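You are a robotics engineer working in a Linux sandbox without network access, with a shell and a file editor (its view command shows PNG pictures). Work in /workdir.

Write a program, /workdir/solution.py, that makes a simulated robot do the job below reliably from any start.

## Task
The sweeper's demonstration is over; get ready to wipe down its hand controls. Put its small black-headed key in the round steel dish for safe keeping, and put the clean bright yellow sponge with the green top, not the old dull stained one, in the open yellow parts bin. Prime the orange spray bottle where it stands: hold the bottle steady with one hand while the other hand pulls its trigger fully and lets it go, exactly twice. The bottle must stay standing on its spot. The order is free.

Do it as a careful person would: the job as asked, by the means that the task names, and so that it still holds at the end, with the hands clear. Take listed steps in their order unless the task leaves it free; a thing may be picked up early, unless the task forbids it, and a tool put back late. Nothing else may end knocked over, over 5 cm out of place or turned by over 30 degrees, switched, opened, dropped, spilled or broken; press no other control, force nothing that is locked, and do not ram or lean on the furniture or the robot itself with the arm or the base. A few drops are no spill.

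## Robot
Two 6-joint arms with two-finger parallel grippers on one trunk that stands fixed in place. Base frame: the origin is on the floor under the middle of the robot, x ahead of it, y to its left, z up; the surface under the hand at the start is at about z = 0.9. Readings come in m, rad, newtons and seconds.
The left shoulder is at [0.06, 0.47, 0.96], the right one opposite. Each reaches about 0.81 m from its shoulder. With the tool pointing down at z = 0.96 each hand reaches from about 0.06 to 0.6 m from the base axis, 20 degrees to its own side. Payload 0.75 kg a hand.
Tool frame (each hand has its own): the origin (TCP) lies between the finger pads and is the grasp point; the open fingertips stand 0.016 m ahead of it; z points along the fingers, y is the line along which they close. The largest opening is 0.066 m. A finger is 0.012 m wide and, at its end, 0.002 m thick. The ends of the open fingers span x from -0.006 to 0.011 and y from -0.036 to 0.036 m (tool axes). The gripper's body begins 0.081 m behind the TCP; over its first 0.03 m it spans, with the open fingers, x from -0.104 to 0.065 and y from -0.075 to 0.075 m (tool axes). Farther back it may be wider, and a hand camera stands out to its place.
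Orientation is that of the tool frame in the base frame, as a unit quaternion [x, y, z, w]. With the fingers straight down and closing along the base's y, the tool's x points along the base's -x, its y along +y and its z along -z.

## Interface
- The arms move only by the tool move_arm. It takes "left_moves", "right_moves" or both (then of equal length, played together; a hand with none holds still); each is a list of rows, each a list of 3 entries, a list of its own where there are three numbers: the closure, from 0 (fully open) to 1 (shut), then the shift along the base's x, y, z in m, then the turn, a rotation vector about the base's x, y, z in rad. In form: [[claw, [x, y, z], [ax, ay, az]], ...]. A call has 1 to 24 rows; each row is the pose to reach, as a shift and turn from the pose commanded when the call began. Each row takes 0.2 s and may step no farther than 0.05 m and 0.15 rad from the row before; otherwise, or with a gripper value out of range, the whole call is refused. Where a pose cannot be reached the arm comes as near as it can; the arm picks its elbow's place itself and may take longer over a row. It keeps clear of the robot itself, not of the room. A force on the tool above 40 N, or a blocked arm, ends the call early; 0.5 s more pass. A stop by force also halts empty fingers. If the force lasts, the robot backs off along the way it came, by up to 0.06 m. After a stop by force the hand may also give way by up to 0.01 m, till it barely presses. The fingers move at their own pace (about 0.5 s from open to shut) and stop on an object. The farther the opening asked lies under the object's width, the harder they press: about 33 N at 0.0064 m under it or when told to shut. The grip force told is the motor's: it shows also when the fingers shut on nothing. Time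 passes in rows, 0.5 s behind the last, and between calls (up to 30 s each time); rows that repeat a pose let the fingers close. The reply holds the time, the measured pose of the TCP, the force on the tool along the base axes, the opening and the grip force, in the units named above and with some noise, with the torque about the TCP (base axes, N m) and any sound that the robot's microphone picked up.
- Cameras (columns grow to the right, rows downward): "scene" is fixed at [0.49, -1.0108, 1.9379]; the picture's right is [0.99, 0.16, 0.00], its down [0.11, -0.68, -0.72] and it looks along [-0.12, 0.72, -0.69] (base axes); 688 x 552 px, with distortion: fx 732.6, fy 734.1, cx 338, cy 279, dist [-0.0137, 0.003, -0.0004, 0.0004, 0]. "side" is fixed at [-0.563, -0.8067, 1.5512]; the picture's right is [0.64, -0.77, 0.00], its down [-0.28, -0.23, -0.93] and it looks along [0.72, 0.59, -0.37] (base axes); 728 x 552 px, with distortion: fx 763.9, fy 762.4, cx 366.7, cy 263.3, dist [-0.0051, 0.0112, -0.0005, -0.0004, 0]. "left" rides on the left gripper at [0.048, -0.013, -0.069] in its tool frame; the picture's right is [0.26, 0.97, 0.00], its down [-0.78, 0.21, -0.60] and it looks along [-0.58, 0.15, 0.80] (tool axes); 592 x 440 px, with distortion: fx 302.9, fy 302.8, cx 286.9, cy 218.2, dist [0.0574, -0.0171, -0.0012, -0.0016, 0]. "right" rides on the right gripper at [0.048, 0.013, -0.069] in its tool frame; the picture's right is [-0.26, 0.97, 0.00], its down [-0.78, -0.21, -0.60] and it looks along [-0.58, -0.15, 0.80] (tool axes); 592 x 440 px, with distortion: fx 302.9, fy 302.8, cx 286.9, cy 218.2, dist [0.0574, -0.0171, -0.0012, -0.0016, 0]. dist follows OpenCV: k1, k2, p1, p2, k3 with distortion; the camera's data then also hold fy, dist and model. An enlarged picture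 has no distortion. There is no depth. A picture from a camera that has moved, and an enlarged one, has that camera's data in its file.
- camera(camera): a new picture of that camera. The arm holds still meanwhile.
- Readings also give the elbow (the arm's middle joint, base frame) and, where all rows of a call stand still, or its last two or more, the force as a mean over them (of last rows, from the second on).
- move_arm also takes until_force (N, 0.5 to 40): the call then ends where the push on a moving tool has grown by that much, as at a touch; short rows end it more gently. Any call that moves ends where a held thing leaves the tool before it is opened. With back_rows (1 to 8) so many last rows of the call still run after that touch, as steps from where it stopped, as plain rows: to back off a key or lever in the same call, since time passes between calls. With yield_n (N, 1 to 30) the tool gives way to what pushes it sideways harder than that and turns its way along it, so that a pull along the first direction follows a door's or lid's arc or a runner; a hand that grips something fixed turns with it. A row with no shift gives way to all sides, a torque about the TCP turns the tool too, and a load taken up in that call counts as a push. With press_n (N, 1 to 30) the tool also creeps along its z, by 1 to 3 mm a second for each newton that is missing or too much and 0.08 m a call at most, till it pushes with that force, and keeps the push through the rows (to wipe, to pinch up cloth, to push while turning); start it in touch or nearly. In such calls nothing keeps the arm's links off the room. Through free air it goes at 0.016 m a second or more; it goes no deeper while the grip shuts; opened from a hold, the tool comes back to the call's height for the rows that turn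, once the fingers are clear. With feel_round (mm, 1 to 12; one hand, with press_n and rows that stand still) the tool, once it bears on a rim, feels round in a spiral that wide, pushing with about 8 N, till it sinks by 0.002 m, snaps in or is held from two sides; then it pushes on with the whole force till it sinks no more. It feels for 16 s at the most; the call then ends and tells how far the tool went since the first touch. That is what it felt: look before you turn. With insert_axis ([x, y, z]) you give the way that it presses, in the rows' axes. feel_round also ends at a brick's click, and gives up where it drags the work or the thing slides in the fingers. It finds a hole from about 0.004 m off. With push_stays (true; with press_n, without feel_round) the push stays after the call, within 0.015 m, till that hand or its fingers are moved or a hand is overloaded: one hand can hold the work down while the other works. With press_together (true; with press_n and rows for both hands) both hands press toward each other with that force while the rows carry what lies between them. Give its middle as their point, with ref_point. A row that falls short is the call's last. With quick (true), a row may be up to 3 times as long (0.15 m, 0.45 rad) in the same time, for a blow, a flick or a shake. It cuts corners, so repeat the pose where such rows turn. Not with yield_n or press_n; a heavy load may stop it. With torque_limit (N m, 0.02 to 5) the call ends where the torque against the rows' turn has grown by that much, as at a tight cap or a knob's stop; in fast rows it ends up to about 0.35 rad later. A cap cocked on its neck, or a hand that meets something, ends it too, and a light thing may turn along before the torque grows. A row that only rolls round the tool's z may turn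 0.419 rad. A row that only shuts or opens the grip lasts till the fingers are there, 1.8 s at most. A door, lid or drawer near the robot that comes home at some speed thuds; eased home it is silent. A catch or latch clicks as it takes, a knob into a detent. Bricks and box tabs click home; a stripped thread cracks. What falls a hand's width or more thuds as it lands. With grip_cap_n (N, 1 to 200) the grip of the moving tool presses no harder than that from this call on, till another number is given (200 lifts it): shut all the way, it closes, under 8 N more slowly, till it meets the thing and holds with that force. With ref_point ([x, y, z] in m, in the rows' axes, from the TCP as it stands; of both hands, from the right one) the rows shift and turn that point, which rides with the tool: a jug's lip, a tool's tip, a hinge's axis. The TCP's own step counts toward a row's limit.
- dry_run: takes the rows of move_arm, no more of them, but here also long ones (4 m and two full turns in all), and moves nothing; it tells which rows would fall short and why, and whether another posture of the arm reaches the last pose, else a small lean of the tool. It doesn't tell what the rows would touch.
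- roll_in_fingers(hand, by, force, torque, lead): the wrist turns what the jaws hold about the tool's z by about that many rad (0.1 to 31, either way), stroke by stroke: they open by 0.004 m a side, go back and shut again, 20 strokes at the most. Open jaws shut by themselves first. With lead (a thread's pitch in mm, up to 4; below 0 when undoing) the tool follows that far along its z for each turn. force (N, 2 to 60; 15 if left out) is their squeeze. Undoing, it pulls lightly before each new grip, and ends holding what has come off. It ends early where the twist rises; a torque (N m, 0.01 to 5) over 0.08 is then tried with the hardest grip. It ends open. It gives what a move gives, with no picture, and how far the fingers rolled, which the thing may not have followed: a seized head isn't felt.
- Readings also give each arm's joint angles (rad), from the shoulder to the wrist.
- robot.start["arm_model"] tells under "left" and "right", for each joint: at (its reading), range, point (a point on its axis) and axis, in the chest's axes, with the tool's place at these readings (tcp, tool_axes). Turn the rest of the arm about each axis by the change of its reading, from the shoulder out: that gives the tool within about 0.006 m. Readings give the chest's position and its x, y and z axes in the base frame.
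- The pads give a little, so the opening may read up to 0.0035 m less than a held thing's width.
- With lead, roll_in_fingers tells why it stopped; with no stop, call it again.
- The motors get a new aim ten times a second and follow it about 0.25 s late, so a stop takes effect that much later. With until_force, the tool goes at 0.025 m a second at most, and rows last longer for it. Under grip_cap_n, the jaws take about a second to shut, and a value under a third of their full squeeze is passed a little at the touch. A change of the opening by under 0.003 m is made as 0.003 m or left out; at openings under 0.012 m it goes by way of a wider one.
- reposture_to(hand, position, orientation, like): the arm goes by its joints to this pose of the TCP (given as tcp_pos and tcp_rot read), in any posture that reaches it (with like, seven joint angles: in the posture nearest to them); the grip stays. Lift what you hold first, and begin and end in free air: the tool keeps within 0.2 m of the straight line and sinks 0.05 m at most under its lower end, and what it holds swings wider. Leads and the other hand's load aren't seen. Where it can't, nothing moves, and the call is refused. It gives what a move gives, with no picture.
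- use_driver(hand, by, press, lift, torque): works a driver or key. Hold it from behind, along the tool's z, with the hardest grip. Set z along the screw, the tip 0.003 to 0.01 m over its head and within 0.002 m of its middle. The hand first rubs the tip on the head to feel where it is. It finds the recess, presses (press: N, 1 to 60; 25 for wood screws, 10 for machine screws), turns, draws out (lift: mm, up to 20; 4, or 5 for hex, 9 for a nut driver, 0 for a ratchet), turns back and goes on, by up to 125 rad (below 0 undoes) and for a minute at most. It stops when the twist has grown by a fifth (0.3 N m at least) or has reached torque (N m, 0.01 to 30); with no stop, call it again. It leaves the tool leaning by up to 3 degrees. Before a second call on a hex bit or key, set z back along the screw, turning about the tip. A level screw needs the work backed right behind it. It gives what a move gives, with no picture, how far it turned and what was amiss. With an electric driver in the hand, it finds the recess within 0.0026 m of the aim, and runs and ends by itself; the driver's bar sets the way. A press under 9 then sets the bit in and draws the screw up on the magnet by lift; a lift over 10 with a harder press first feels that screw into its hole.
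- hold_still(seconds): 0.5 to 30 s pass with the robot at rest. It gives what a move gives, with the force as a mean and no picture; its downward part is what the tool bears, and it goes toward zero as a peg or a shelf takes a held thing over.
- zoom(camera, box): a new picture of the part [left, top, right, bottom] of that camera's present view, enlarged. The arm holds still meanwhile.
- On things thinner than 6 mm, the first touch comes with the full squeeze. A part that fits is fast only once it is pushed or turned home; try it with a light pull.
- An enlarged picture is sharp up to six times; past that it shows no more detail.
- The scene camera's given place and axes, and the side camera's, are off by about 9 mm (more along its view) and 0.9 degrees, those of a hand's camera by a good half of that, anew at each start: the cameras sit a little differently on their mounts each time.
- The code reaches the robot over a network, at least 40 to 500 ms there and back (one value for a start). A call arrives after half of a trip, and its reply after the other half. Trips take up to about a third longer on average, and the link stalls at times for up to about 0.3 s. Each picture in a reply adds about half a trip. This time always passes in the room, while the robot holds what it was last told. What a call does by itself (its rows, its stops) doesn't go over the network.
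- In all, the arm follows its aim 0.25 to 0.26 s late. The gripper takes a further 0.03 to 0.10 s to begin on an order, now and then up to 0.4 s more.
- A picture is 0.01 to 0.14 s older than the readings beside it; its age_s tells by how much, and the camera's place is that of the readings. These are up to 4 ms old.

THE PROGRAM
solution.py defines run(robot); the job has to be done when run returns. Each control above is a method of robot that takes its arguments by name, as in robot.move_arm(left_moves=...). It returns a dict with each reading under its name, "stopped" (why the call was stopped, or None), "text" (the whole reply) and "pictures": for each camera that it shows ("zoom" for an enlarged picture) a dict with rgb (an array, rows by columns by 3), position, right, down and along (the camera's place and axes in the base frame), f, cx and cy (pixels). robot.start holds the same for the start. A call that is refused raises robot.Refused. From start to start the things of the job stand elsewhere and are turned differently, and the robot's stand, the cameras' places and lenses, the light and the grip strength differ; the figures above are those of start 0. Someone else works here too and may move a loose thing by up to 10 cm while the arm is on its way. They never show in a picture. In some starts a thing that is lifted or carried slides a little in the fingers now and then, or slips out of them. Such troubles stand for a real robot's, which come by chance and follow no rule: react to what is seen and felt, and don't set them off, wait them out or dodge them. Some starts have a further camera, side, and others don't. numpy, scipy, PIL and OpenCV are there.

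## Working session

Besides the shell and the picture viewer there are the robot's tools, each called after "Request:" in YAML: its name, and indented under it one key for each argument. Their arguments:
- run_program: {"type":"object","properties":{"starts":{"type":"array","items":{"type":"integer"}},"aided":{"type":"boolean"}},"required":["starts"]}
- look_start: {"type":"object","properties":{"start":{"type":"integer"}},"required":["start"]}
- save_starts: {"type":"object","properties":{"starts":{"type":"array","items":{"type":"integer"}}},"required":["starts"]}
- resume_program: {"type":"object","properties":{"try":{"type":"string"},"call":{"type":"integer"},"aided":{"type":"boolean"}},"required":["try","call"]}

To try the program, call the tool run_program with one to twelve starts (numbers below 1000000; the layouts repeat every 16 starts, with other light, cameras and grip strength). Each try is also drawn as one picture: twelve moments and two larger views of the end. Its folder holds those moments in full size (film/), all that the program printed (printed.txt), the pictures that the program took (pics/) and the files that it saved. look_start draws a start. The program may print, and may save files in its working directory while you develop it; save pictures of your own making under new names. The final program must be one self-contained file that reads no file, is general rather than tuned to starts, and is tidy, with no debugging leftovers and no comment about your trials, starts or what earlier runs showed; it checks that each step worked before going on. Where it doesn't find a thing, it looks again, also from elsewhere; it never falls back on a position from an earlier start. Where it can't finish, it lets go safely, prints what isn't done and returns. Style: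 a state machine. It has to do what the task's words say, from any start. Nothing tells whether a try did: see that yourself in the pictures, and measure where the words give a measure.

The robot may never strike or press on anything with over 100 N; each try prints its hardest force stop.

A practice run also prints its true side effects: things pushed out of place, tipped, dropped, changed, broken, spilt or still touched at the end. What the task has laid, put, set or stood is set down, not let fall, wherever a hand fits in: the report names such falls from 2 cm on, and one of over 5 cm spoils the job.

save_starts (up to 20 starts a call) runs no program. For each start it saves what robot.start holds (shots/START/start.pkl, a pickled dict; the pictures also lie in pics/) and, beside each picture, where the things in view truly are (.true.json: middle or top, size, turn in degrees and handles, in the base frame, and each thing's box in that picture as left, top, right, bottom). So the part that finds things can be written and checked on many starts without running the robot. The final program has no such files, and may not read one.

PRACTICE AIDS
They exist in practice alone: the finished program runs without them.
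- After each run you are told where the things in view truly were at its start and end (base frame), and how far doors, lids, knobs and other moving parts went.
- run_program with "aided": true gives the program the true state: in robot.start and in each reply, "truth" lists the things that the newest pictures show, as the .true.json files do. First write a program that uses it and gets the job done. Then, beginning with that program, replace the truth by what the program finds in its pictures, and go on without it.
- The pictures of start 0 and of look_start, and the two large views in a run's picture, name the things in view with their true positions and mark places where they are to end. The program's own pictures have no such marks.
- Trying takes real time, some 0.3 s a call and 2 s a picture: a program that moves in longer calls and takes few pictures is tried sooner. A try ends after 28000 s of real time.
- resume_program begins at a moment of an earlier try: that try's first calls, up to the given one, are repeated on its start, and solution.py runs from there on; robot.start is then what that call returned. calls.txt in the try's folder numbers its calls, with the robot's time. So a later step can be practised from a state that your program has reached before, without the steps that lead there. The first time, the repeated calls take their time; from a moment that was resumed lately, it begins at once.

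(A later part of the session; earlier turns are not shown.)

```bash
cd /workdir && ls && wc -l src/*.py && cat src/10_geometry.py src/20_robot.py
```

```text
build.sh
dev
mont.py
pics
runs
shots
solution.py
src
start0
sub.py
summ.py
tr.sh
  192 src/10_geometry.py
   97 src/20_robot.py
  397 src/30_vision.py
   54 src/40_things.py
   53 src/50_atlas.py
  243 src/60_hand.py
  247 src/70_rig.py
  228 src/80_errands.py
  133 src/85_priming.py
  146 src/90_job.py
 1790 total
"""Put the key in the steel dish and the clean sponge in the yellow bin, and prime the orange spray bottle.

Things are found by fitting their known shapes to the outlines of their colours in the pictures. The fixed
cameras give a rough map; every grasp is then steered by the hand's own camera, which is first calibrated
on the fingers that it sees. The trigger is pulled by squeezing it against the bottle's collar while the
other hand holds the neck. The job itself is the state machine in class Job.
"""
import itertools
from contextlib import suppress
from dataclasses import dataclass
from enum import Enum, auto

import cv2
import numpy as np
from scipy.linalg import block_diag
from scipy.ndimage import distance_transform_edt
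from scipy.spatial import ConvexHull
from scipy.spatial.transform import Rotation

MM = 0.001
DEG = np.pi / 180
UP = np.array([0.0, 0.0, 1.0])
FAR = 0.05
TABLE_Z = 0.9
WORK_ZONE = ((0.2, 0.8), (-0.65, 0.65))


# ---------------------------------------------------------------- geometry

def turn(vector):
    return Rotation.from_rotvec(vector).as_matrix()


def turn_vector(matrix):
    return Rotation.from_matrix(matrix).as_rotvec()


def about(axis, angle):
    """Rotations about the x, y or z axis (0, 1, 2) by one angle or an array of them."""
    angle = np.asarray(angle, float)
    i, j = (axis + 1) % 3, (axis + 2) % 3
    matrix = np.zeros(angle.shape + (3, 3))
    matrix[..., axis, axis] = 1
    matrix[..., i, i] = matrix[..., j, j] = np.cos(angle)
    matrix[..., j, i] = np.sin(angle)
    matrix[..., i, j] = -np.sin(angle)
    return matrix


def frame(rotation=np.eye(3), origin=(0, 0, 0)):
    rotation, origin = np.asarray(rotation), np.asarray(origin)
    pose = np.zeros(np.broadcast_shapes(rotation.shape[:-2], origin.shape[:-1]) + (4, 4))
    pose[..., :3, :3], pose[..., :3, 3], pose[..., 3, 3] = rotation, origin, 1
    return pose


def inverse(pose):
    back = np.swapaxes(pose[..., :3, :3], -1, -2)
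    return frame(back, -(back @ pose[..., :3, 3:])[..., 0])


def moved(pose, change):
    """The pose after a shift, and a turn about its own origin, in the outer axes."""
    return frame(turn(change[3:]) @ pose[:3, :3], pose[:3, 3] + change[:3])


def gap(pose, other):
    """The shift and the turn that lead from one pose to another."""
    return np.concatenate([other[:3, 3] - pose[:3, 3], turn_vector(other[:3, :3] @ pose[:3, :3].T)])


def carry(pose, points):
    """Points (n, 3) given in the frame of each pose, in the outer frame."""
    return points @ np.swapaxes(pose[..., :3, :3], -1, -2) + pose[..., None, :3, 3]


def shifted(pose, shift):
    return frame(pose[..., :3, :3], pose[..., :3, 3] + shift)


def backed(pose, distance):
    """A tool pose drawn back along its fingers."""
    return shifted(pose, -distance * pose[..., :3, 2])


def standing(spot):
    """The frame of a thing on the table at spot = (x, y, yaw); three more numbers raise it and lean it."""
    rise, *lean = spot[3:] if len(spot) > 3 else (0, 0, 0)
    return frame(turn([*lean, 0]) @ about(2, spot[2]), [spot[0], spot[1], TABLE_Z + rise])


def motion_at(point):
    """How a small shift and turn about the origin move a thing at the point: x, y, yaw, rise and leans."""
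    matrix = np.eye(6)
    matrix[:3, 3:] = np.cross(np.eye(3), point).T
    return matrix[[0, 1, 5, 2, 3, 4]]


def turns_about(points, axes):
    """Small turns about axes through points, as columns of a shift and a turn about the origin."""
    return np.vstack([np.cross(points, axes).T, np.transpose(axes)])


def wrap(angle, period=2 * np.pi):
    return (angle + period / 2) % period - period / 2


def ramp(value, zero, one):
    return np.clip((value - zero) / (one - zero), 0, 1)


def grid(*axes):
    """All combinations of the given values, as one array for each axis."""
    return [a.ravel() for a in np.meshgrid(*axes, indexing='ij')]


# ---------------------------------------------------------------- solids: lists of convex parts, given in mm

def box(xs, ys, zs):
    return MM * np.array(list(itertools.product(xs, ys, zs)), float)


def oval(half_x, half_y, z, squareness=2.0):
    angle = np.linspace(0, 2 * np.pi, 32, endpoint=False)
    unit = np.column_stack([np.cos(angle), np.sin(angle)])
    rim = np.sign(unit) * abs(unit) ** (2 / squareness) * [half_x, half_y]
    return MM * np.column_stack([rim, np.full(len(rim), z)])


def drum(radius, low, high):
    return np.vstack([oval(radius, radius, low), oval(radius, radius, high)])


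def slab(profile, half_width):
    """A side profile of (x, z) corners, with a width along y."""
    return np.vstack([box([x], (-half_width, half_width), [z]) for x, z in profile])


def plate(half_profile, low, high):
    """A top view of (x, y) corners, mirrored in y, with a height."""
    return np.vstack([box([x], (-y, y), (low, high)) for x, y in half_profile])


def rounded(half_x, half_y, radius, low, high):
    arc = np.linspace(0, np.pi / 2, 5)
    corners = [(side * (half_x - radius + radius * np.cos(a)), half_y - radius + radius * np.sin(a))
               for side in (-1, 1) for a in arc]
    return plate(corners, low, high)


def posed(pose, parts):
    return [carry(pose, part) for part in parts]


def skin(parts, spacing):
    """Points spread over the surface of a solid."""
    points = []
    for part in parts:
        for corners in part[ConvexHull(part).simplices]:
            n = int(np.linalg.norm(corners - np.roll(corners, 1, 0), axis=1).max() / spacing * 1.5) + 1
            a, b = grid(np.arange(n + 1), np.arange(n + 1))
            points.append(np.column_stack([a, b, n - a - b])[a + b <= n] / n @ corners)
    points = np.vstack([np.vstack(parts)] + points)
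    return points[np.unique(np.round(points / spacing), axis=0, return_index=True)[1]]


class Field:
    """The signed distance to a solid, looked up in a grid."""

    def __init__(self, parts, cell):
        corners = np.vstack(parts)
        self.cell, self.low = cell, corners.min(0) - FAR
        self.size = np.ceil((corners.max(0) + FAR - self.low) / cell).astype(int)
        inside = np.zeros(self.size, bool)
        for part in parts:
            first = ((part.min(0) - self.low) / cell).astype(int) - 1
            last = ((part.max(0) - self.low) / cell).astype(int) + 2
            index = np.column_stack(grid(*map(np.arange, first, last)))
            for plane in ConvexHull(part).equations:
                index = index[(self.low + index * cell) @ plane[:3] + plane[3] < cell / 2]
            inside[tuple(index.T)] = True
        self.distance = (cell * (distance_transform_edt(~inside) - distance_transform_edt(inside))).astype(np.float32)

    def nearest(self, pose, points):
        """The least distance of each row of points from the solid at the pose; FAR at the most."""
        index = ((points - pose[:3, 3]) @ pose[:3, :3] - self.low) / self.cell + 0.5
        near = ((index >= 0) & (index < self.size)).all(-1)
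        distances = np.full(near.shape, FAR)
        distances[near] = self.distance[tuple(index[near].astype(int).T)]
        return np.minimum(distances.min(-1), FAR)


# ---------------------------------------------------------------- the arms: kinematics and shape

SHOULDER = {'left': np.array([0.06, 0.47, 0.96]), 'right': np.array([0.06, -0.47, 0.96])}
JOINT_SIGNS = {'left': np.array([-1, 1, 1, -1, 1, -1]), 'right': np.ones(6)}
UPPER_ARM = np.array([0.05955, 0.0, 0.3])
FOREARM = 0.3
WRIST_TO_TCP = 0.1997
TOOL_AXES = np.array([[0.0, 0, 1], [0, 1, 0], [-1, 0, 0]])
JOINT_LOW = np.array([-2.0, -1.6, 0.55, -2.5, 0.25, -2.95])
JOINT_HIGH = np.array([2.0, 1.18, 2.9, 2.5, 2.15, 2.95])
REST = np.array([0.0, -0.45, 1.45, 0.0, 1.75, 0.0])
FULL_OPENING = 0.066
FINGERTIP = np.array([0.0025, 0.0, 0.016])


def tool_turn(azimuth, dip, roll=0.0):
    """The fingers point along the azimuth, dipped below level; with no roll they close level."""
    return about(2, azimuth) @ about(1, dip) @ about(0, roll) @ TOOL_AXES


def forward(side, joints):
    """The frames of the tool and of the forearm."""
    waist, shoulder, elbow, roll, pitch, spin = np.moveaxis(joints, -1, 0)
    elbow_at = SHOULDER[side] + about(2, waist) @ about(1, shoulder) @ UPPER_ARM
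    forearm = about(2, waist) @ about(1, shoulder + elbow - np.pi / 2)
    tool = forearm @ about(0, roll) @ about(1, pitch) @ about(0, spin) @ TOOL_AXES
    tcp = elbow_at + FOREARM * forearm[..., 0] + WRIST_TO_TCP * tool[..., 2]
    return frame(tool, tcp), frame(forearm, elbow_at)


def joint_motions(side, joints):
    """How each joint moves the tool, as columns of a shift and a turn about the origin."""
    tool, forearm = forward(side, joints)
    wrist, across, along = backed(tool, WRIST_TO_TCP)[:3, 3], forearm[:3, 1], forearm[:3, 0]
    axes = [UP, across, across, along, turn(joints[3] * along) @ across, tool[:3, 2]]
    return turns_about([SHOULDER[side], SHOULDER[side], forearm[:3, 3], wrist, wrist, wrist], axes)


def solve(side, tool):
    """The joints (elbow up, wrist bent forward) for tool poses; out of reach, the elbow comes out straight."""
    wrist = tool[..., :3, 3] - WRIST_TO_TCP * tool[..., :3, 2] - SHOULDER[side]
    reach, upper = np.linalg.norm(wrist, axis=-1), np.linalg.norm(UPPER_ARM)
    rise = np.arcsin(wrist[..., 2] / reach)
    at_shoulder = np.arccos(np.clip((upper ** 2 + reach ** 2 - FOREARM ** 2) / (2 * upper * reach), -1, 1))
    at_wrist = np.arccos(np.clip((FOREARM ** 2 + reach ** 2 - upper ** 2) / (2 * FOREARM * reach), -1, 1))
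    waist = np.arctan2(wrist[..., 1], wrist[..., 0])
    shoulder = np.pi / 2 - rise - at_shoulder - np.arctan2(UPPER_ARM[0], UPPER_ARM[2])
    forearm = about(2, waist) @ about(1, at_wrist - rise)
    m = np.swapaxes(forearm, -1, -2) @ tool[..., :3, :3] @ TOOL_AXES.T
    return np.stack([waist, shoulder, at_wrist - rise + np.pi / 2 - shoulder,
                     np.arctan2(m[..., 1, 0], -m[..., 2, 0]), np.arccos(np.clip(m[..., 0, 0], -1, 1)),
                     np.arctan2(m[..., 0, 1], m[..., 0, 2])], -1)


def spare(joints):
    """The radians left to the nearest joint limit."""
    return np.minimum(joints - JOINT_LOW, JOINT_HIGH - joints).min(-1)


def awkwardness(joints):
    """The cost of a posture. With the elbow near straight, the joints' friction passes for a great force."""
    return (4 * np.maximum(0.25 - spare(joints), 0) + 4 * np.maximum(1.05 - joints[..., 2], 0) ** 2
            + 0.04 * abs(joints - REST)[..., 3:].sum(-1))


def tip_at(turns, x, y, z):
    """Tool poses with these turns and the middle between the fingertips at these places."""
    return frame(turns, np.stack(np.broadcast_arrays(x, y, z), -1) - turns @ FINGERTIP)


FINGER_END = np.vstack([box((-2.4, 7.3), (0.3, 2), [16]), box((-15.2, 15.2), (3.7, 17.9), [-21.6])])
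FINGER_MIDDLE = np.vstack([FINGER_END[4:], box((-27, 24), (6, 32), [-53])])
FINGER_ROOT = np.vstack([FINGER_MIDDLE[4:], box((-22, 22), (1, 33), [-62]), box((-20, 20), (1, 30), [-80])])
HAND_BODY = [box((-24, 24), (-75, 75), (-106, -79)),
             box((-30, 30), (-32, 32), (-140, -106)),
             slab([(-61, -110), (-98, -92), (-108, -118), (-72, -138)], 22),
             box((-62, -30), (-14, 14), (-138, -116)),
             slab([(24, -90), (44, -80), (54, -68), (67, -81), (55, -95), (24, -98)], 24),
             drum(36, -220, -140)]
FOREARM_BODY = [box((0, 300), (-30, 30), (-25, 35))]


def fingers(opening, sections=(FINGER_END, FINGER_MIDDLE, FINGER_ROOT)):
    return [(part + [0, opening / 2, 0]) * [1, side, 1] for side in (1, -1) for part in sections]


def finger_skin(opening):
    points = FINGER_SKIN + [0, opening / 2, 0]
    return np.vstack([points, points * [1, -1, 1]])


FINGER_SKIN = skin([FINGER_END, FINGER_MIDDLE, FINGER_ROOT], 8 * MM)
HAND_SKIN = np.vstack([skin(HAND_BODY[:-1], 8 * MM), skin(HAND_BODY[-1:], 20 * MM)])
FOREARM_SKIN = skin(FOREARM_BODY, 30 * MM)
ARM_FIELDS = (Field(HAND_BODY + fingers(0.04), 4 * MM), Field(FOREARM_BODY, 8 * MM))
```

```bash
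cd /workdir && cat src/30_vision.py src/40_things.py
```

```text
# ---------------------------------------------------------------- pictures

class View:
    """A picture freed of distortion, with its camera's frame and what is in doubt about that frame."""

    def __init__(self, picture, camera=None, correction=np.eye(4)):
        self.camera, self.f, self.centre = camera, picture['f'], np.array([picture['cx'], picture['cy']])
        rgb = np.ascontiguousarray(picture['rgb'])
        self.size = np.array(rgb.shape[1::-1])
        if picture.get('dist') is not None:
            lens = np.array([[self.f, 0, self.centre[0]], [0, picture.get('fy', self.f), self.centre[1]], [0, 0, 1]])
            pinhole = lens.copy()
            pinhole[1, 1] = self.f
            maps = cv2.initUndistortRectifyMap(lens, np.asarray(picture['dist'], float), None, pinhole,
                                               rgb.shape[1::-1], cv2.CV_32FC1)
            rgb = cv2.remap(rgb, *maps, cv2.INTER_LINEAR, borderMode=cv2.BORDER_REPLICATE)
        self.rgb = cv2.GaussianBlur(rgb.astype(np.float32) + 1, (0, 0), 0.8)
        axes = np.column_stack([picture['right'], picture['down'], picture['along']])
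        self.given = frame(Rotation.from_matrix(axes).as_matrix(), picture['position'])
        self.pose = correction @ self.given
        self.slopes = None      # how the camera's errors move it
        self.doubt = None       # the covariance of that motion
        self.blocked = np.zeros(rgb.shape[:2], np.uint8)
        self.colours = {}

    def local(self, points):
        return (points - self.pose[:3, 3]) @ self.pose[:3, :3]

    def project(self, points):
        local = self.local(points)
        return self.centre + self.f * local[..., :2] / np.maximum(local[..., 2:], 0.01)

    def gradient(self, points, normals):
        """The shift in pixels along each normal for a metre's shift of its point."""
        local = self.local(points)
        slope = np.column_stack([normals, -(normals * local[:, :2]).sum(1) / local[:, 2]])
        return self.f / local[:, 2:] * slope @ self.pose[:3, :3].T

    def on_level(self, pixel, z):
        """Where the pixel's ray comes down to the height z; None if it doesn't."""
        ray = self.pose[:3, :3] @ np.append((pixel - self.centre) / self.f, 1)
        length = (z - self.pose[2, 3]) / ray[2]
        return self.pose[:3, 3] + length * ray if length > 0 else None

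    def shows(self, points):
        pixels = self.project(points)
        index = np.clip(pixels, 0, self.size - 1).astype(int)
        within = ((pixels > 4) & (pixels < self.size - 5)).all(1) & (self.local(points)[:, 2] > 0.02)
        return within & (self.blocked[index[:, 1], index[:, 0]] == 0)

    def stamp(self, parts, covers=()):
        """The silhouette of a solid, less that of its covers."""
        mask = np.zeros_like(self.blocked)
        for value, solid in ((1, parts), (0, covers)):
            for part in solid:
                if self.local(part)[:, 2].min() > 0.005:
                    fill(mask, self.project(part), value)
        return mask

    def block(self, parts, rim=5):
        """Marks what a solid hides."""
        self.blocked |= cv2.dilate(self.stamp(parts), np.ones((2 * rim + 1, 2 * rim + 1), np.uint8))

    def colour(self, test):
        if test not in self.colours:
            self.colours[test] = test(*np.moveaxis(self.rgb, -1, 0)).astype(np.float32)
        return self.colours[test]


def fill(image, pixels, value=1):
    hull = cv2.convexHull(np.clip(pixels, -4000, 4000).astype(np.float32))
    cv2.fillConvexPoly(image, np.rint(hull * 8).astype(np.int32), value, shift=3)


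def sample(image, pixels):
    pixels = pixels.astype(np.float32)
    return cv2.remap(image, pixels[..., 0], pixels[..., 1], cv2.INTER_LINEAR, borderMode=cv2.BORDER_REPLICATE)


def saturation(r, g, b):
    high, low = np.maximum(np.maximum(r, g), b), np.minimum(np.minimum(r, g), b)
    return (high - low) / (high + low + 20)


def wood(r, g, b):
    return (abs(g / r - 0.78) < 0.1) & (abs(b / g - 0.7) < 0.13) & (r > 60)


def of_wood(values, r, g, b, usual):
    """The median of the values over the table top's pixels."""
    top = wood(r, g, b)
    return np.median(values[top]) if top.mean() > 0.03 else usual


def orange(r, g, b):
    return ramp(g / r, 0.67, 0.57) * ramp(g / r, 0.2, 0.28) * ramp(b / r, 0.5, 0.38) * ramp(r, 25, 50)


def yellow(r, g, b):
    return ramp(g / r, 0.62, 0.7) * ramp(g / r, 1.1, 1.0) * ramp(b / g, 0.56, 0.44) * ramp(r, 30, 50)


def green(r, g, b):
    return ramp(g / r, 1.1, 1.35) * ramp(g / b, 1.1, 1.3) * ramp(g, 20, 35)


def blue(r, g, b):
    return ramp(b / r, 1.6, 2.2) * ramp(b / g, 1.25, 1.5) * ramp(b, 25, 45)


def dark(r, g, b):
    return ramp(np.maximum(np.maximum(r, g), b), 90, 35)


def unseen(r, g, b):
    """Black may be a part of the robot, so it says nothing on what lies behind it."""
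    return (np.maximum(np.maximum(r, g), b) < 62) & (saturation(r, g, b) < 0.13)


def grey(r, g, b):
    level = saturation(r, g, b)
    return ramp(level / of_wood(level, r, g, b, 0.25), 0.7, 0.35)


def steel(r, g, b):
    return grey(r, g, b) * ramp(g, 30, 50)


def black(r, g, b):
    return ramp(r / of_wood(r, r, g, b, 150), 0.7, 0.5) * ramp(saturation(r, g, b), 0.2, 0.12)


# ---------------------------------------------------------------- fitting shapes to pictures

@dataclass(eq=False)
class Shape:
    """A thing as it rests on the table, in its own frame."""
    colour: object          # the colour of the parts
    parts: list
    period: float           # it looks the same after this turn; 0 if it is round
    covers: tuple = ()      # parts of other colours
    marker: object = None   # the colour by which it is first spotted, if that is another one
    field: Field = None     # of all that a hand must keep clear of
    lopsided: bool = False  # its ends differ in a way that matters to its outline alone
    least_fill: float = 0.8
    least_score: float = 0.6

    def __post_init__(self):
        corners = np.vstack(self.parts)
        self.middle, self.extent = corners[:, 2].mean(), np.ptp(corners, axis=0).max()

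    def at(self, spot):
        pose = standing(spot)
        return posed(pose, self.parts), posed(pose, self.covers)


@dataclass
class Sighting:
    shape: Shape
    spot: np.ndarray         # x, y, yaw, and how far it seems raised and leant
    information: np.ndarray  # what the edges tell of those six numbers
    pull: np.ndarray         # where the edges alone would draw them, weighted by that information
    score: float             # how much of the outline in sight lies on an edge of the right colour
    seen: float              # how much of the outline is in sight
    support: float           # the length of those edges, in pixels


def outline(view, parts, covers=(), spacing=4.0):
    """Points on the edge of a solid's silhouette, and their outward normals in the picture."""
    hulls = []
    for part in (*parts, *covers):
        pixels = np.clip(view.project(part), -4000, 4000)
        order = cv2.convexHull(pixels.astype(np.float32), returnPoints=False)[:, 0]
        sides = np.roll(pixels[order], -1, 0) - pixels[order]
        lengths = np.linalg.norm(sides, axis=1) + 1e-9
        hulls.append((part[order], pixels[order], lengths, sides[:, ::-1] * [1, -1] / lengths[:, None]))
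    points, normals = [], []
    for k, (corners, _, lengths, outward) in enumerate(hulls[:len(parts)]):
        ends = np.cumsum(lengths)
        along = np.arange(spacing / 2, ends[-1], spacing)
        side = np.searchsorted(ends, along)
        share = ((ends[side] - along) / lengths[side])[:, None]
        spots = corners[side] * share + np.roll(corners, -1, 0)[side] * (1 - share)
        beside = view.project(spots) + 1.5 * outward[side]
        free = np.ones(len(spots), bool)
        for _, pixels, _, others in hulls[:k] + hulls[k + 1:]:
            free &= (beside @ others.T - (pixels * others).sum(1)).max(1) > 0
        points.append(spots[free])
        normals.append(outward[side][free])
    return np.vstack(points), np.vstack(normals)


def nearest_edges(view, colour, pixels, normals, reach):
    """How far out along each normal the colour ends, and whether it clearly ends there."""
    steps = np.arange(-reach - 2, reach + 2.1, 0.5 if reach < 10 else 1.0)
    width = 4 if reach < 10 else 3
    line = pixels[:, None] + steps[:, None] * normals[:, None]
    sums = np.cumsum(np.pad(sample(view.colour(colour), line), ((0, 0), (1, 0))), 1)
    drop = (2 * sums[:, width:-width] - sums[:, :-2 * width] - sums[:, 2 * width:]) / width
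    places = (steps[width - 1:-width] + steps[width:len(steps) - width + 1]) / 2
    best = (drop * (1 - 0.4 * abs(places) / reach)).argmax(1)
    offset, clear = places[best], drop[np.arange(len(best)), best] > 0.3
    edge = pixels + offset[:, None] * normals
    clear &= sample(view.blocked, (edge + 2 * normals)[None])[0] == 0
    if reach < 6:
        across = sample(view.rgb, edge[:, None] + np.linspace(-3, 3, 13)[:, None] * normals[:, None])
        change = across[:, 0] - across[:, -1]
        share = ((across - across[:, -1:]) @ change[..., None])[..., 0] / ((change ** 2).sum(1)[:, None] + 1)
        offset = offset + np.clip(np.clip(share, 0, 1).sum(1) / 2 - 3.25, -1.5, 1.5)
    return offset, clear


def robust_step(slopes, misses, noise, spread, prior, off_prior):
    """One Gauss-Newton step that discounts misses beyond the spread; gives it and its information matrix."""
    step, information = np.zeros(len(prior)), prior
    for width in (3 * spread, 1.5 * spread, spread, spread):
        weights = 1 / (1 + ((misses - slopes @ step) / width) ** 2) ** 2 / noise ** 2
        information = slopes.T * weights @ slopes + prior
        step = np.linalg.solve(information, slopes.T @ (weights * misses) - prior @ off_prior)
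    return step, information


def stencil(view, parts, covers, scale, corner, size):
    """A solid's silhouette (1) and a band around it (-1), in a scaled window of the picture."""
    inside, covered = np.zeros(size[::-1], np.uint8), np.zeros(size[::-1], np.uint8)
    for image, solid in ((inside, parts), (covered, covers)):
        for part in solid:
            fill(image, (view.project(part) - corner + 0.5) * scale - 0.5)
    band = cv2.dilate(inside, cv2.getStructuringElement(cv2.MORPH_ELLIPSE, (11, 11)))
    return (2.0 * inside - band).astype(np.float32) * (1 - covered)


def evidence(view, shape, scale, corner, size):
    """In the same window: 1 where the picture has the shape's colour, -1 where not, 0 where it can't tell."""
    image = 2 * view.colour(shape.colour) - 1
    if shape.marker is not black:
        image = np.where((image < 0) & (view.colour(unseen) > 0), -0.15, image)
    image = (image * (1 - view.blocked)).astype(np.float32)
    if scale < 0.8:
        image = cv2.GaussianBlur(image, (0, 0), 0.4 / scale)
    return cv2.warpAffine(image, np.column_stack([scale * np.eye(2), (0.5 - corner) * scale - 0.5]), tuple(size))


def rough_matches(view, shape, spots, radius):
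    """For each spot, the shift of the silhouette in the picture that suits best: (merit, spot, shift)."""
    depth = view.local(np.append(spots[0][:2], TABLE_Z + shape.middle))[2]
    solids = [shape.at(spot) for spot in spots]
    pixels = view.project(np.vstack([np.vstack(parts) for parts, _ in solids]))
    slack = min(radius * view.f / max(depth, 0.05), 150)
    low, high = np.maximum(pixels.min(0), -slack), np.minimum(pixels.max(0), view.size + slack)
    if (high - low < 4).any():
        return []
    scale = min(1.5, 60 / np.sqrt(np.prod(high - low)))
    corner, size, pad = low - 6 / scale, ((high - low) * scale).astype(int) + 12, int(slack * scale) + 1
    field = evidence(view, shape, scale, corner - pad / scale, size + 2 * pad)
    away = np.hypot(*np.mgrid[-pad:pad + 1, -pad:pad + 1]) / pad
    matches = []
    for spot, (parts, covers) in zip(spots, solids):
        pattern = stencil(view, parts, covers, scale, corner, size)
        merit = cv2.matchTemplate(field, pattern, cv2.TM_CCORR) / (abs(pattern).sum() + 1) - 0.03 * away ** 2
        row, column = np.unravel_index(merit.argmax(), merit.shape)
        matches.append((merit[row, column], spot, (np.array([column, row]) - pad) / scale))
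    return matches


def edge_slopes(view, spot, points, normals):
    """How far each edge point moves along its normal with each of the spot's six numbers."""
    slope = view.gradient(points, normals)
    return np.hstack([slope, np.cross(points - standing(spot)[:3, 3], slope)])[:, [0, 1, 5, 2, 3, 4]]


def fit(view, shape, spot, shift, leeway):
    """Pulls the shape's outline onto the picture's edges; leeway is how far x, y and yaw may be off."""
    start = np.concatenate([spot, np.zeros(3)])
    levelling = motion_at(standing(spot)[:3, 3])[3:]
    doubt = levelling @ view.doubt @ levelling.T + np.diag([2 * MM, 0.5 * DEG, 0.5 * DEG]) ** 2
    prior = np.linalg.inv(block_diag(np.diag(leeway) ** 2, doubt))
    extent = min(np.ptp(view.project(np.vstack(shape.at(spot)[0])), axis=0).max(), 400)
    spacing = np.clip(extent / 40, 1.5, 5)
    points, normals = outline(view, *shape.at(spot), spacing)
    near = (view.local(points)[:, 2] > 0.03) & (abs(view.project(points) + shift - view.size / 2) < view.size / 2).all(1)
    slopes = edge_slopes(view, start, points[near], normals[near])
    spot = start + robust_step(slopes, normals[near] @ shift, 15, 100, prior, np.zeros(6))[0]
    for reach in (*np.maximum(extent * np.array([0.09, 0.07, 0.05, 0.03, 0.02]), 3), 4, 3, 3):
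        points, normals = outline(view, *shape.at(spot), spacing)
        in_sight = view.shows(points)
        if in_sight.sum() < 12:
            return None
        points, normals = points[in_sight], normals[in_sight]
        pixels, slopes = view.project(points), edge_slopes(view, spot, points, normals)
        misses, clear = nearest_edges(view, shape.colour, pixels, normals, reach)
        pixels_a_mm = view.f * MM / np.median(view.local(points)[:, 2])
        noise = np.hypot(2.5, 1.2 * pixels_a_mm) * (1 + reach / 8)
        step, information = robust_step(slopes[clear], misses[clear], noise, max(reach / 2.5, 1.5), prior, spot - start)
        spot = spot + step
    on_edge = clear & (abs(misses - slopes @ step) < np.hypot(1.5, 0.6 * pixels_a_mm))
    inner = (pixels - 2.5 * normals)[None]
    hidden = (sample(view.colour(unseen), inner)[0] > 0.5) & (sample(view.colour(shape.colour), inner)[0] < 0.5)
    hidden &= ~on_edge
    inside = view.stamp(*shape.at(spot)) > view.blocked
    coloured = view.colour(shape.colour)[inside] > 0.5
    filled = coloured.sum() / ((coloured | (view.colour(unseen)[inside] == 0)).sum() + 1)
    strain = spot[3:] @ prior[3:, 3:] @ spot[3:]
    score = on_edge.sum() / ((~hidden).sum() + 1) * min(1, filled / shape.least_fill) ** 2 - 0.01 * max(0, strain - 12)
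    return Sighting(shape, spot, information - prior, prior @ (spot - start), score,
                    (~hidden).sum() / len(in_sight), on_edge.sum() * spacing)


def match(view, shape, xy, radius, yaw=None):
    """The best fit of the shape near a place, at any yaw or near the given one; None if there is none."""
    period = shape.period * (2 if shape.lopsided else 1)
    if not period:
        yaws, leeway = [0.0], 1e-3
    elif yaw is None:
        yaws, leeway = np.arange(0, period, 15 * DEG), 0.3
    else:
        yaws, leeway = np.arange(yaw, yaw + period - 1, np.pi), 0.12
    matches = rough_matches(view, shape, [np.append(xy[:2], yaw) for yaw in yaws], radius)
    tried, sightings = [], []
    for merit, spot, shift in sorted(matches, key=lambda m: -m[0]):
        if len(tried) < 4 and merit > 0.05 and all(abs(wrap(spot[2] - t, period)) > 0.6 for t in tried):
            tried.append(spot[2])
            sighting = fit(view, shape, spot, shift, (radius, radius, leeway))
            if sighting and yaw is not None and shape.period > np.pi and spot[2] != yaw:
                sighting.score -= 0.05 if convincing(sighting) else 1
            sightings.append(sighting)
    return max(filter(None, sightings), key=worth, default=None)


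def worth(sighting):
    return sighting.score * min(1.0, 0.4 + sighting.seen)


def convincing(sighting):
    """Whether a sighting can stand by itself."""
    return sighting is not None and sighting.score >= sighting.shape.least_score and sighting.seen >= 0.5


def plausible(sighting):
    """Whether a sighting will do for a thing that was expected there."""
    return sighting is not None and (sighting.score >= sighting.shape.least_score and sighting.seen >= 0.3
                                     or sighting.score >= 0.4 and sighting.support >= 150)


def in_work_zone(place, margin=0.0):
    return all(low - margin < value < high + margin for value, (low, high) in zip(place, WORK_ZONE))


def candidates(view, shape):
    """Places in the work zone with a patch of the shape's colour and about its size, the likeliest first."""
    mask = ((view.colour(shape.marker or shape.colour) > 0.5) & (view.blocked == 0)).astype(np.uint8)
    mask = cv2.morphologyEx(mask, cv2.MORPH_OPEN, np.ones((3, 3), np.uint8))
    _, _, stats, centres = cv2.connectedComponentsWithStats(mask)
    found = []
    for area, centre in zip(stats[1:, cv2.CC_STAT_AREA], centres[1:]):
        place = view.on_level(centre, TABLE_Z + shape.middle) if area >= 12 else None
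        if place is not None and in_work_zone(place, 0.05):
            pixels = view.project(np.vstack(shape.at([*place[:2], 0.8])[0])).astype(np.float32)
            share = area / (cv2.contourArea(cv2.convexHull(pixels)) + 1)
            if 0.15 < share < (1.6 if shape.marker else 4):
                found.append((abs(np.log(share / 0.8)), place))
    return [place for _, place in sorted(found, key=lambda f: f[0])[:6]]


def search(view, shape):
    """The sightings of the shape anywhere in the picture, the best first."""
    sightings = [match(view, shape, place, 0.45 * shape.extent) for place in candidates(view, shape)]
    return sorted((s for s in sightings if s and in_work_zone(s.spot)), key=worth, reverse=True)


def fit_mount(views, openings):
    """The frame of a hand's camera from views of the fingers, all in the tool frame, and how well it fits."""
    given = views[0].pose
    prior = np.diag(np.array([6 * MM] * 3 + [0.35 * DEG] * 3) ** -2)
    fits = []
    for shift in [np.zeros(3)] + [sign * 8 * MM * axis for axis in np.eye(3) for sign in (1, -1)]:
        change = np.concatenate([shift, np.zeros(3)])
        for reach in (45, 35, 25, 15, 9, 5, 4, 3):
            slopes, misses, count = [], [], 0
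            for view, opening in zip(views, openings):
                view.pose = moved(given, change)
                points, normals = outline(view, fingers(opening, [FINGER_END]))
                keep = view.shows(points) & (points[:, 2] > FINGER_END[:, 2].min() + MM)
                points, normals = points[keep], normals[keep]
                offset, clear = nearest_edges(view, dark, view.project(points), normals, reach)
                slope = view.gradient(points, normals)
                slopes.append(-np.hstack([slope, np.cross(points - view.pose[:3, 3], slope)])[clear])
                misses.append(offset[clear])
                count += len(points)
            misses = np.concatenate(misses)
            change += robust_step(np.vstack(slopes), misses, 2 + reach / 4, max(reach / 2.5, 1), prior, change)[0]
        fits.append((moved(given, change), (abs(misses) < 1.2).sum() / count))
        if fits[-1][1] > 0.8:
            break
    return max(fits, key=lambda f: f[1])


# ---------------------------------------------------------------- the things

# The bottle: the origin lies under its neck, and x points out of the nozzle.
BOTTLE_RINGS = [oval(50.1, 27.1, 0, 2.6), oval(53.7, 28, 8, 2.6), oval(53.6, 28.6, 100, 2.6),
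                oval(47.3, 25.8, 116, 2.6), oval(30.8, 21.3, 147, 2.5), oval(15.5, 15.9, 177),
                oval(13.6, 13.6, 186), oval(13.6, 13.6, 208.6)]
BOTTLE_BODY = [np.vstack(BOTTLE_RINGS[:4])] + [np.vstack(BOTTLE_RINGS[k:k + 2]) for k in range(3, 7)]
COLLAR = [drum(16.5, 208.6, 226.2), drum(10.7, 226.2, 240)]
TRIGGER = [slab([(31.2, 246), (40.6, 247), (39.6, 220.6), (47.2, 220.6)], 6.2),
           slab([(38.8, 201.6), (43.9, 201.6), (39.6, 220.6), (47.2, 220.6)], 6.2)]
TRIGGER_PIVOT = np.array([36, 0, 248]) * MM
TRIGGER_TRAVEL = 20 * DEG
NOZZLE = [box((45, 58), (-7.4, 7.4), (252.8, 267.8))]
SPRAY_HEAD = (slab([(45, 250), (45, 268), (42, 270), (-24, 267), (-31, 262), (-35, 245), (-16, 238), (14, 240)], 12.5),
              slab([(-31, 262), (-39.5, 232), (-34, 226.5), (-16, 238)], 12.5))
BOTTLE_TOP = COLLAR + TRIGGER + NOZZLE
BOTTLE = Shape(orange, BOTTLE_BODY + BOTTLE_TOP, 2 * np.pi, SPRAY_HEAD, least_fill=0.5,
               field=Field([*BOTTLE_BODY, *BOTTLE_TOP, *SPRAY_HEAD], 2.5 * MM))
HEAD_FIELD, TRIGGER_FIELD = Field([*NOZZLE, *SPRAY_HEAD], 1.5 * MM), Field(TRIGGER, 2 * MM)
OTHER_BOTTLE = Shape(blue, BOTTLE_BODY, np.pi, least_fill=0.5, least_score=0.45,
                     field=Field([np.vstack([oval(62, 36, 0, 3), oval(62, 36, 120, 3), oval(66, 28, 275, 3)])], 5 * MM))

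# The key: the origin lies under the widest part of its head, and x points along the blade.
KEY_HEAD = plate([(-12, 8), (-11, 10.8), (-8, 12.6), (7, 12.6), (17.5, 5.5)], 0, 6)
KEY_BLADE = [box((17.5, 21.5), (-5, 5), (2, 4)), plate([(21.5, 3), (34, 3), (37.5, 0.3)], 2, 4)]
KEY = Shape(grey, [KEY_HEAD] + KEY_BLADE, 2 * np.pi, marker=black)

DISH_FLOOR = 14 * MM
DISH_WALL = np.vstack([box((58, 62), (-12, 12), [0]), box((69, 75), (-15, 15), [42])])
DISH = Shape(steel, [drum(73, 40, 42)], 0, least_score=0.5,
             field=Field(list(carry(frame(about(2, np.arange(16) * np.pi / 8)), DISH_WALL)), 3 * MM))

SPONGE_SIZE = np.array([96, 66, 32]) * MM
SPONGE = Shape(green, [rounded(47.5, 32, 8, 24, 31), rounded(46.5, 31, 7, 31, 32)], np.pi,
               field=Field([box((-48, 48), (-33, 33), (0, 32))], 4 * MM))

# The bin: x points out of its low front.
BIN_WALLS = [np.vstack([box((-117.5, 117.5), (side * 71, side * 75), [125]),
                        box((-114, 114), (side * 68, side * 71), [0])]) for side in (-1, 1)]
BIN_WALLS += [np.vstack([box((-117.5, -113), (-75, 75), [125]), box((-114, -111), (-71, 71), [0])]),
              np.vstack([box((112, 116), (-73, 73), [65]), box((111, 114), (-71, 71), [0])]),
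              box((-114, 114), (-71, 71), (0, 4)), box((-117, -102), (-73, 73), (112, 121)),
              box((114, 117.5), (-74, -63), (65, 125)), box((114, 117.5), (63, 74), (65, 125))]
BIN_SIDES = BIN_WALLS[:3] + BIN_WALLS[5:6]
BIN = Shape(yellow, BIN_WALLS, np.pi, lopsided=True,
            field=Field(BIN_SIDES + [part * [-1, 1, 1] for part in BIN_SIDES[2:]], 2.5 * MM))
BIN_FLOOR, BIN_HALF_WIDTH = 4 * MM, 68 * MM

# The shapes in which each thing may be found.
THINGS = {'bottle': [BOTTLE], 'bin': [BIN], 'dish': [DISH], 'other bottle': [OTHER_BOTTLE],
          'sponge': [SPONGE], 'key': [KEY]}
FIXTURES = ('bottle', 'bin', 'dish', 'other bottle')
```

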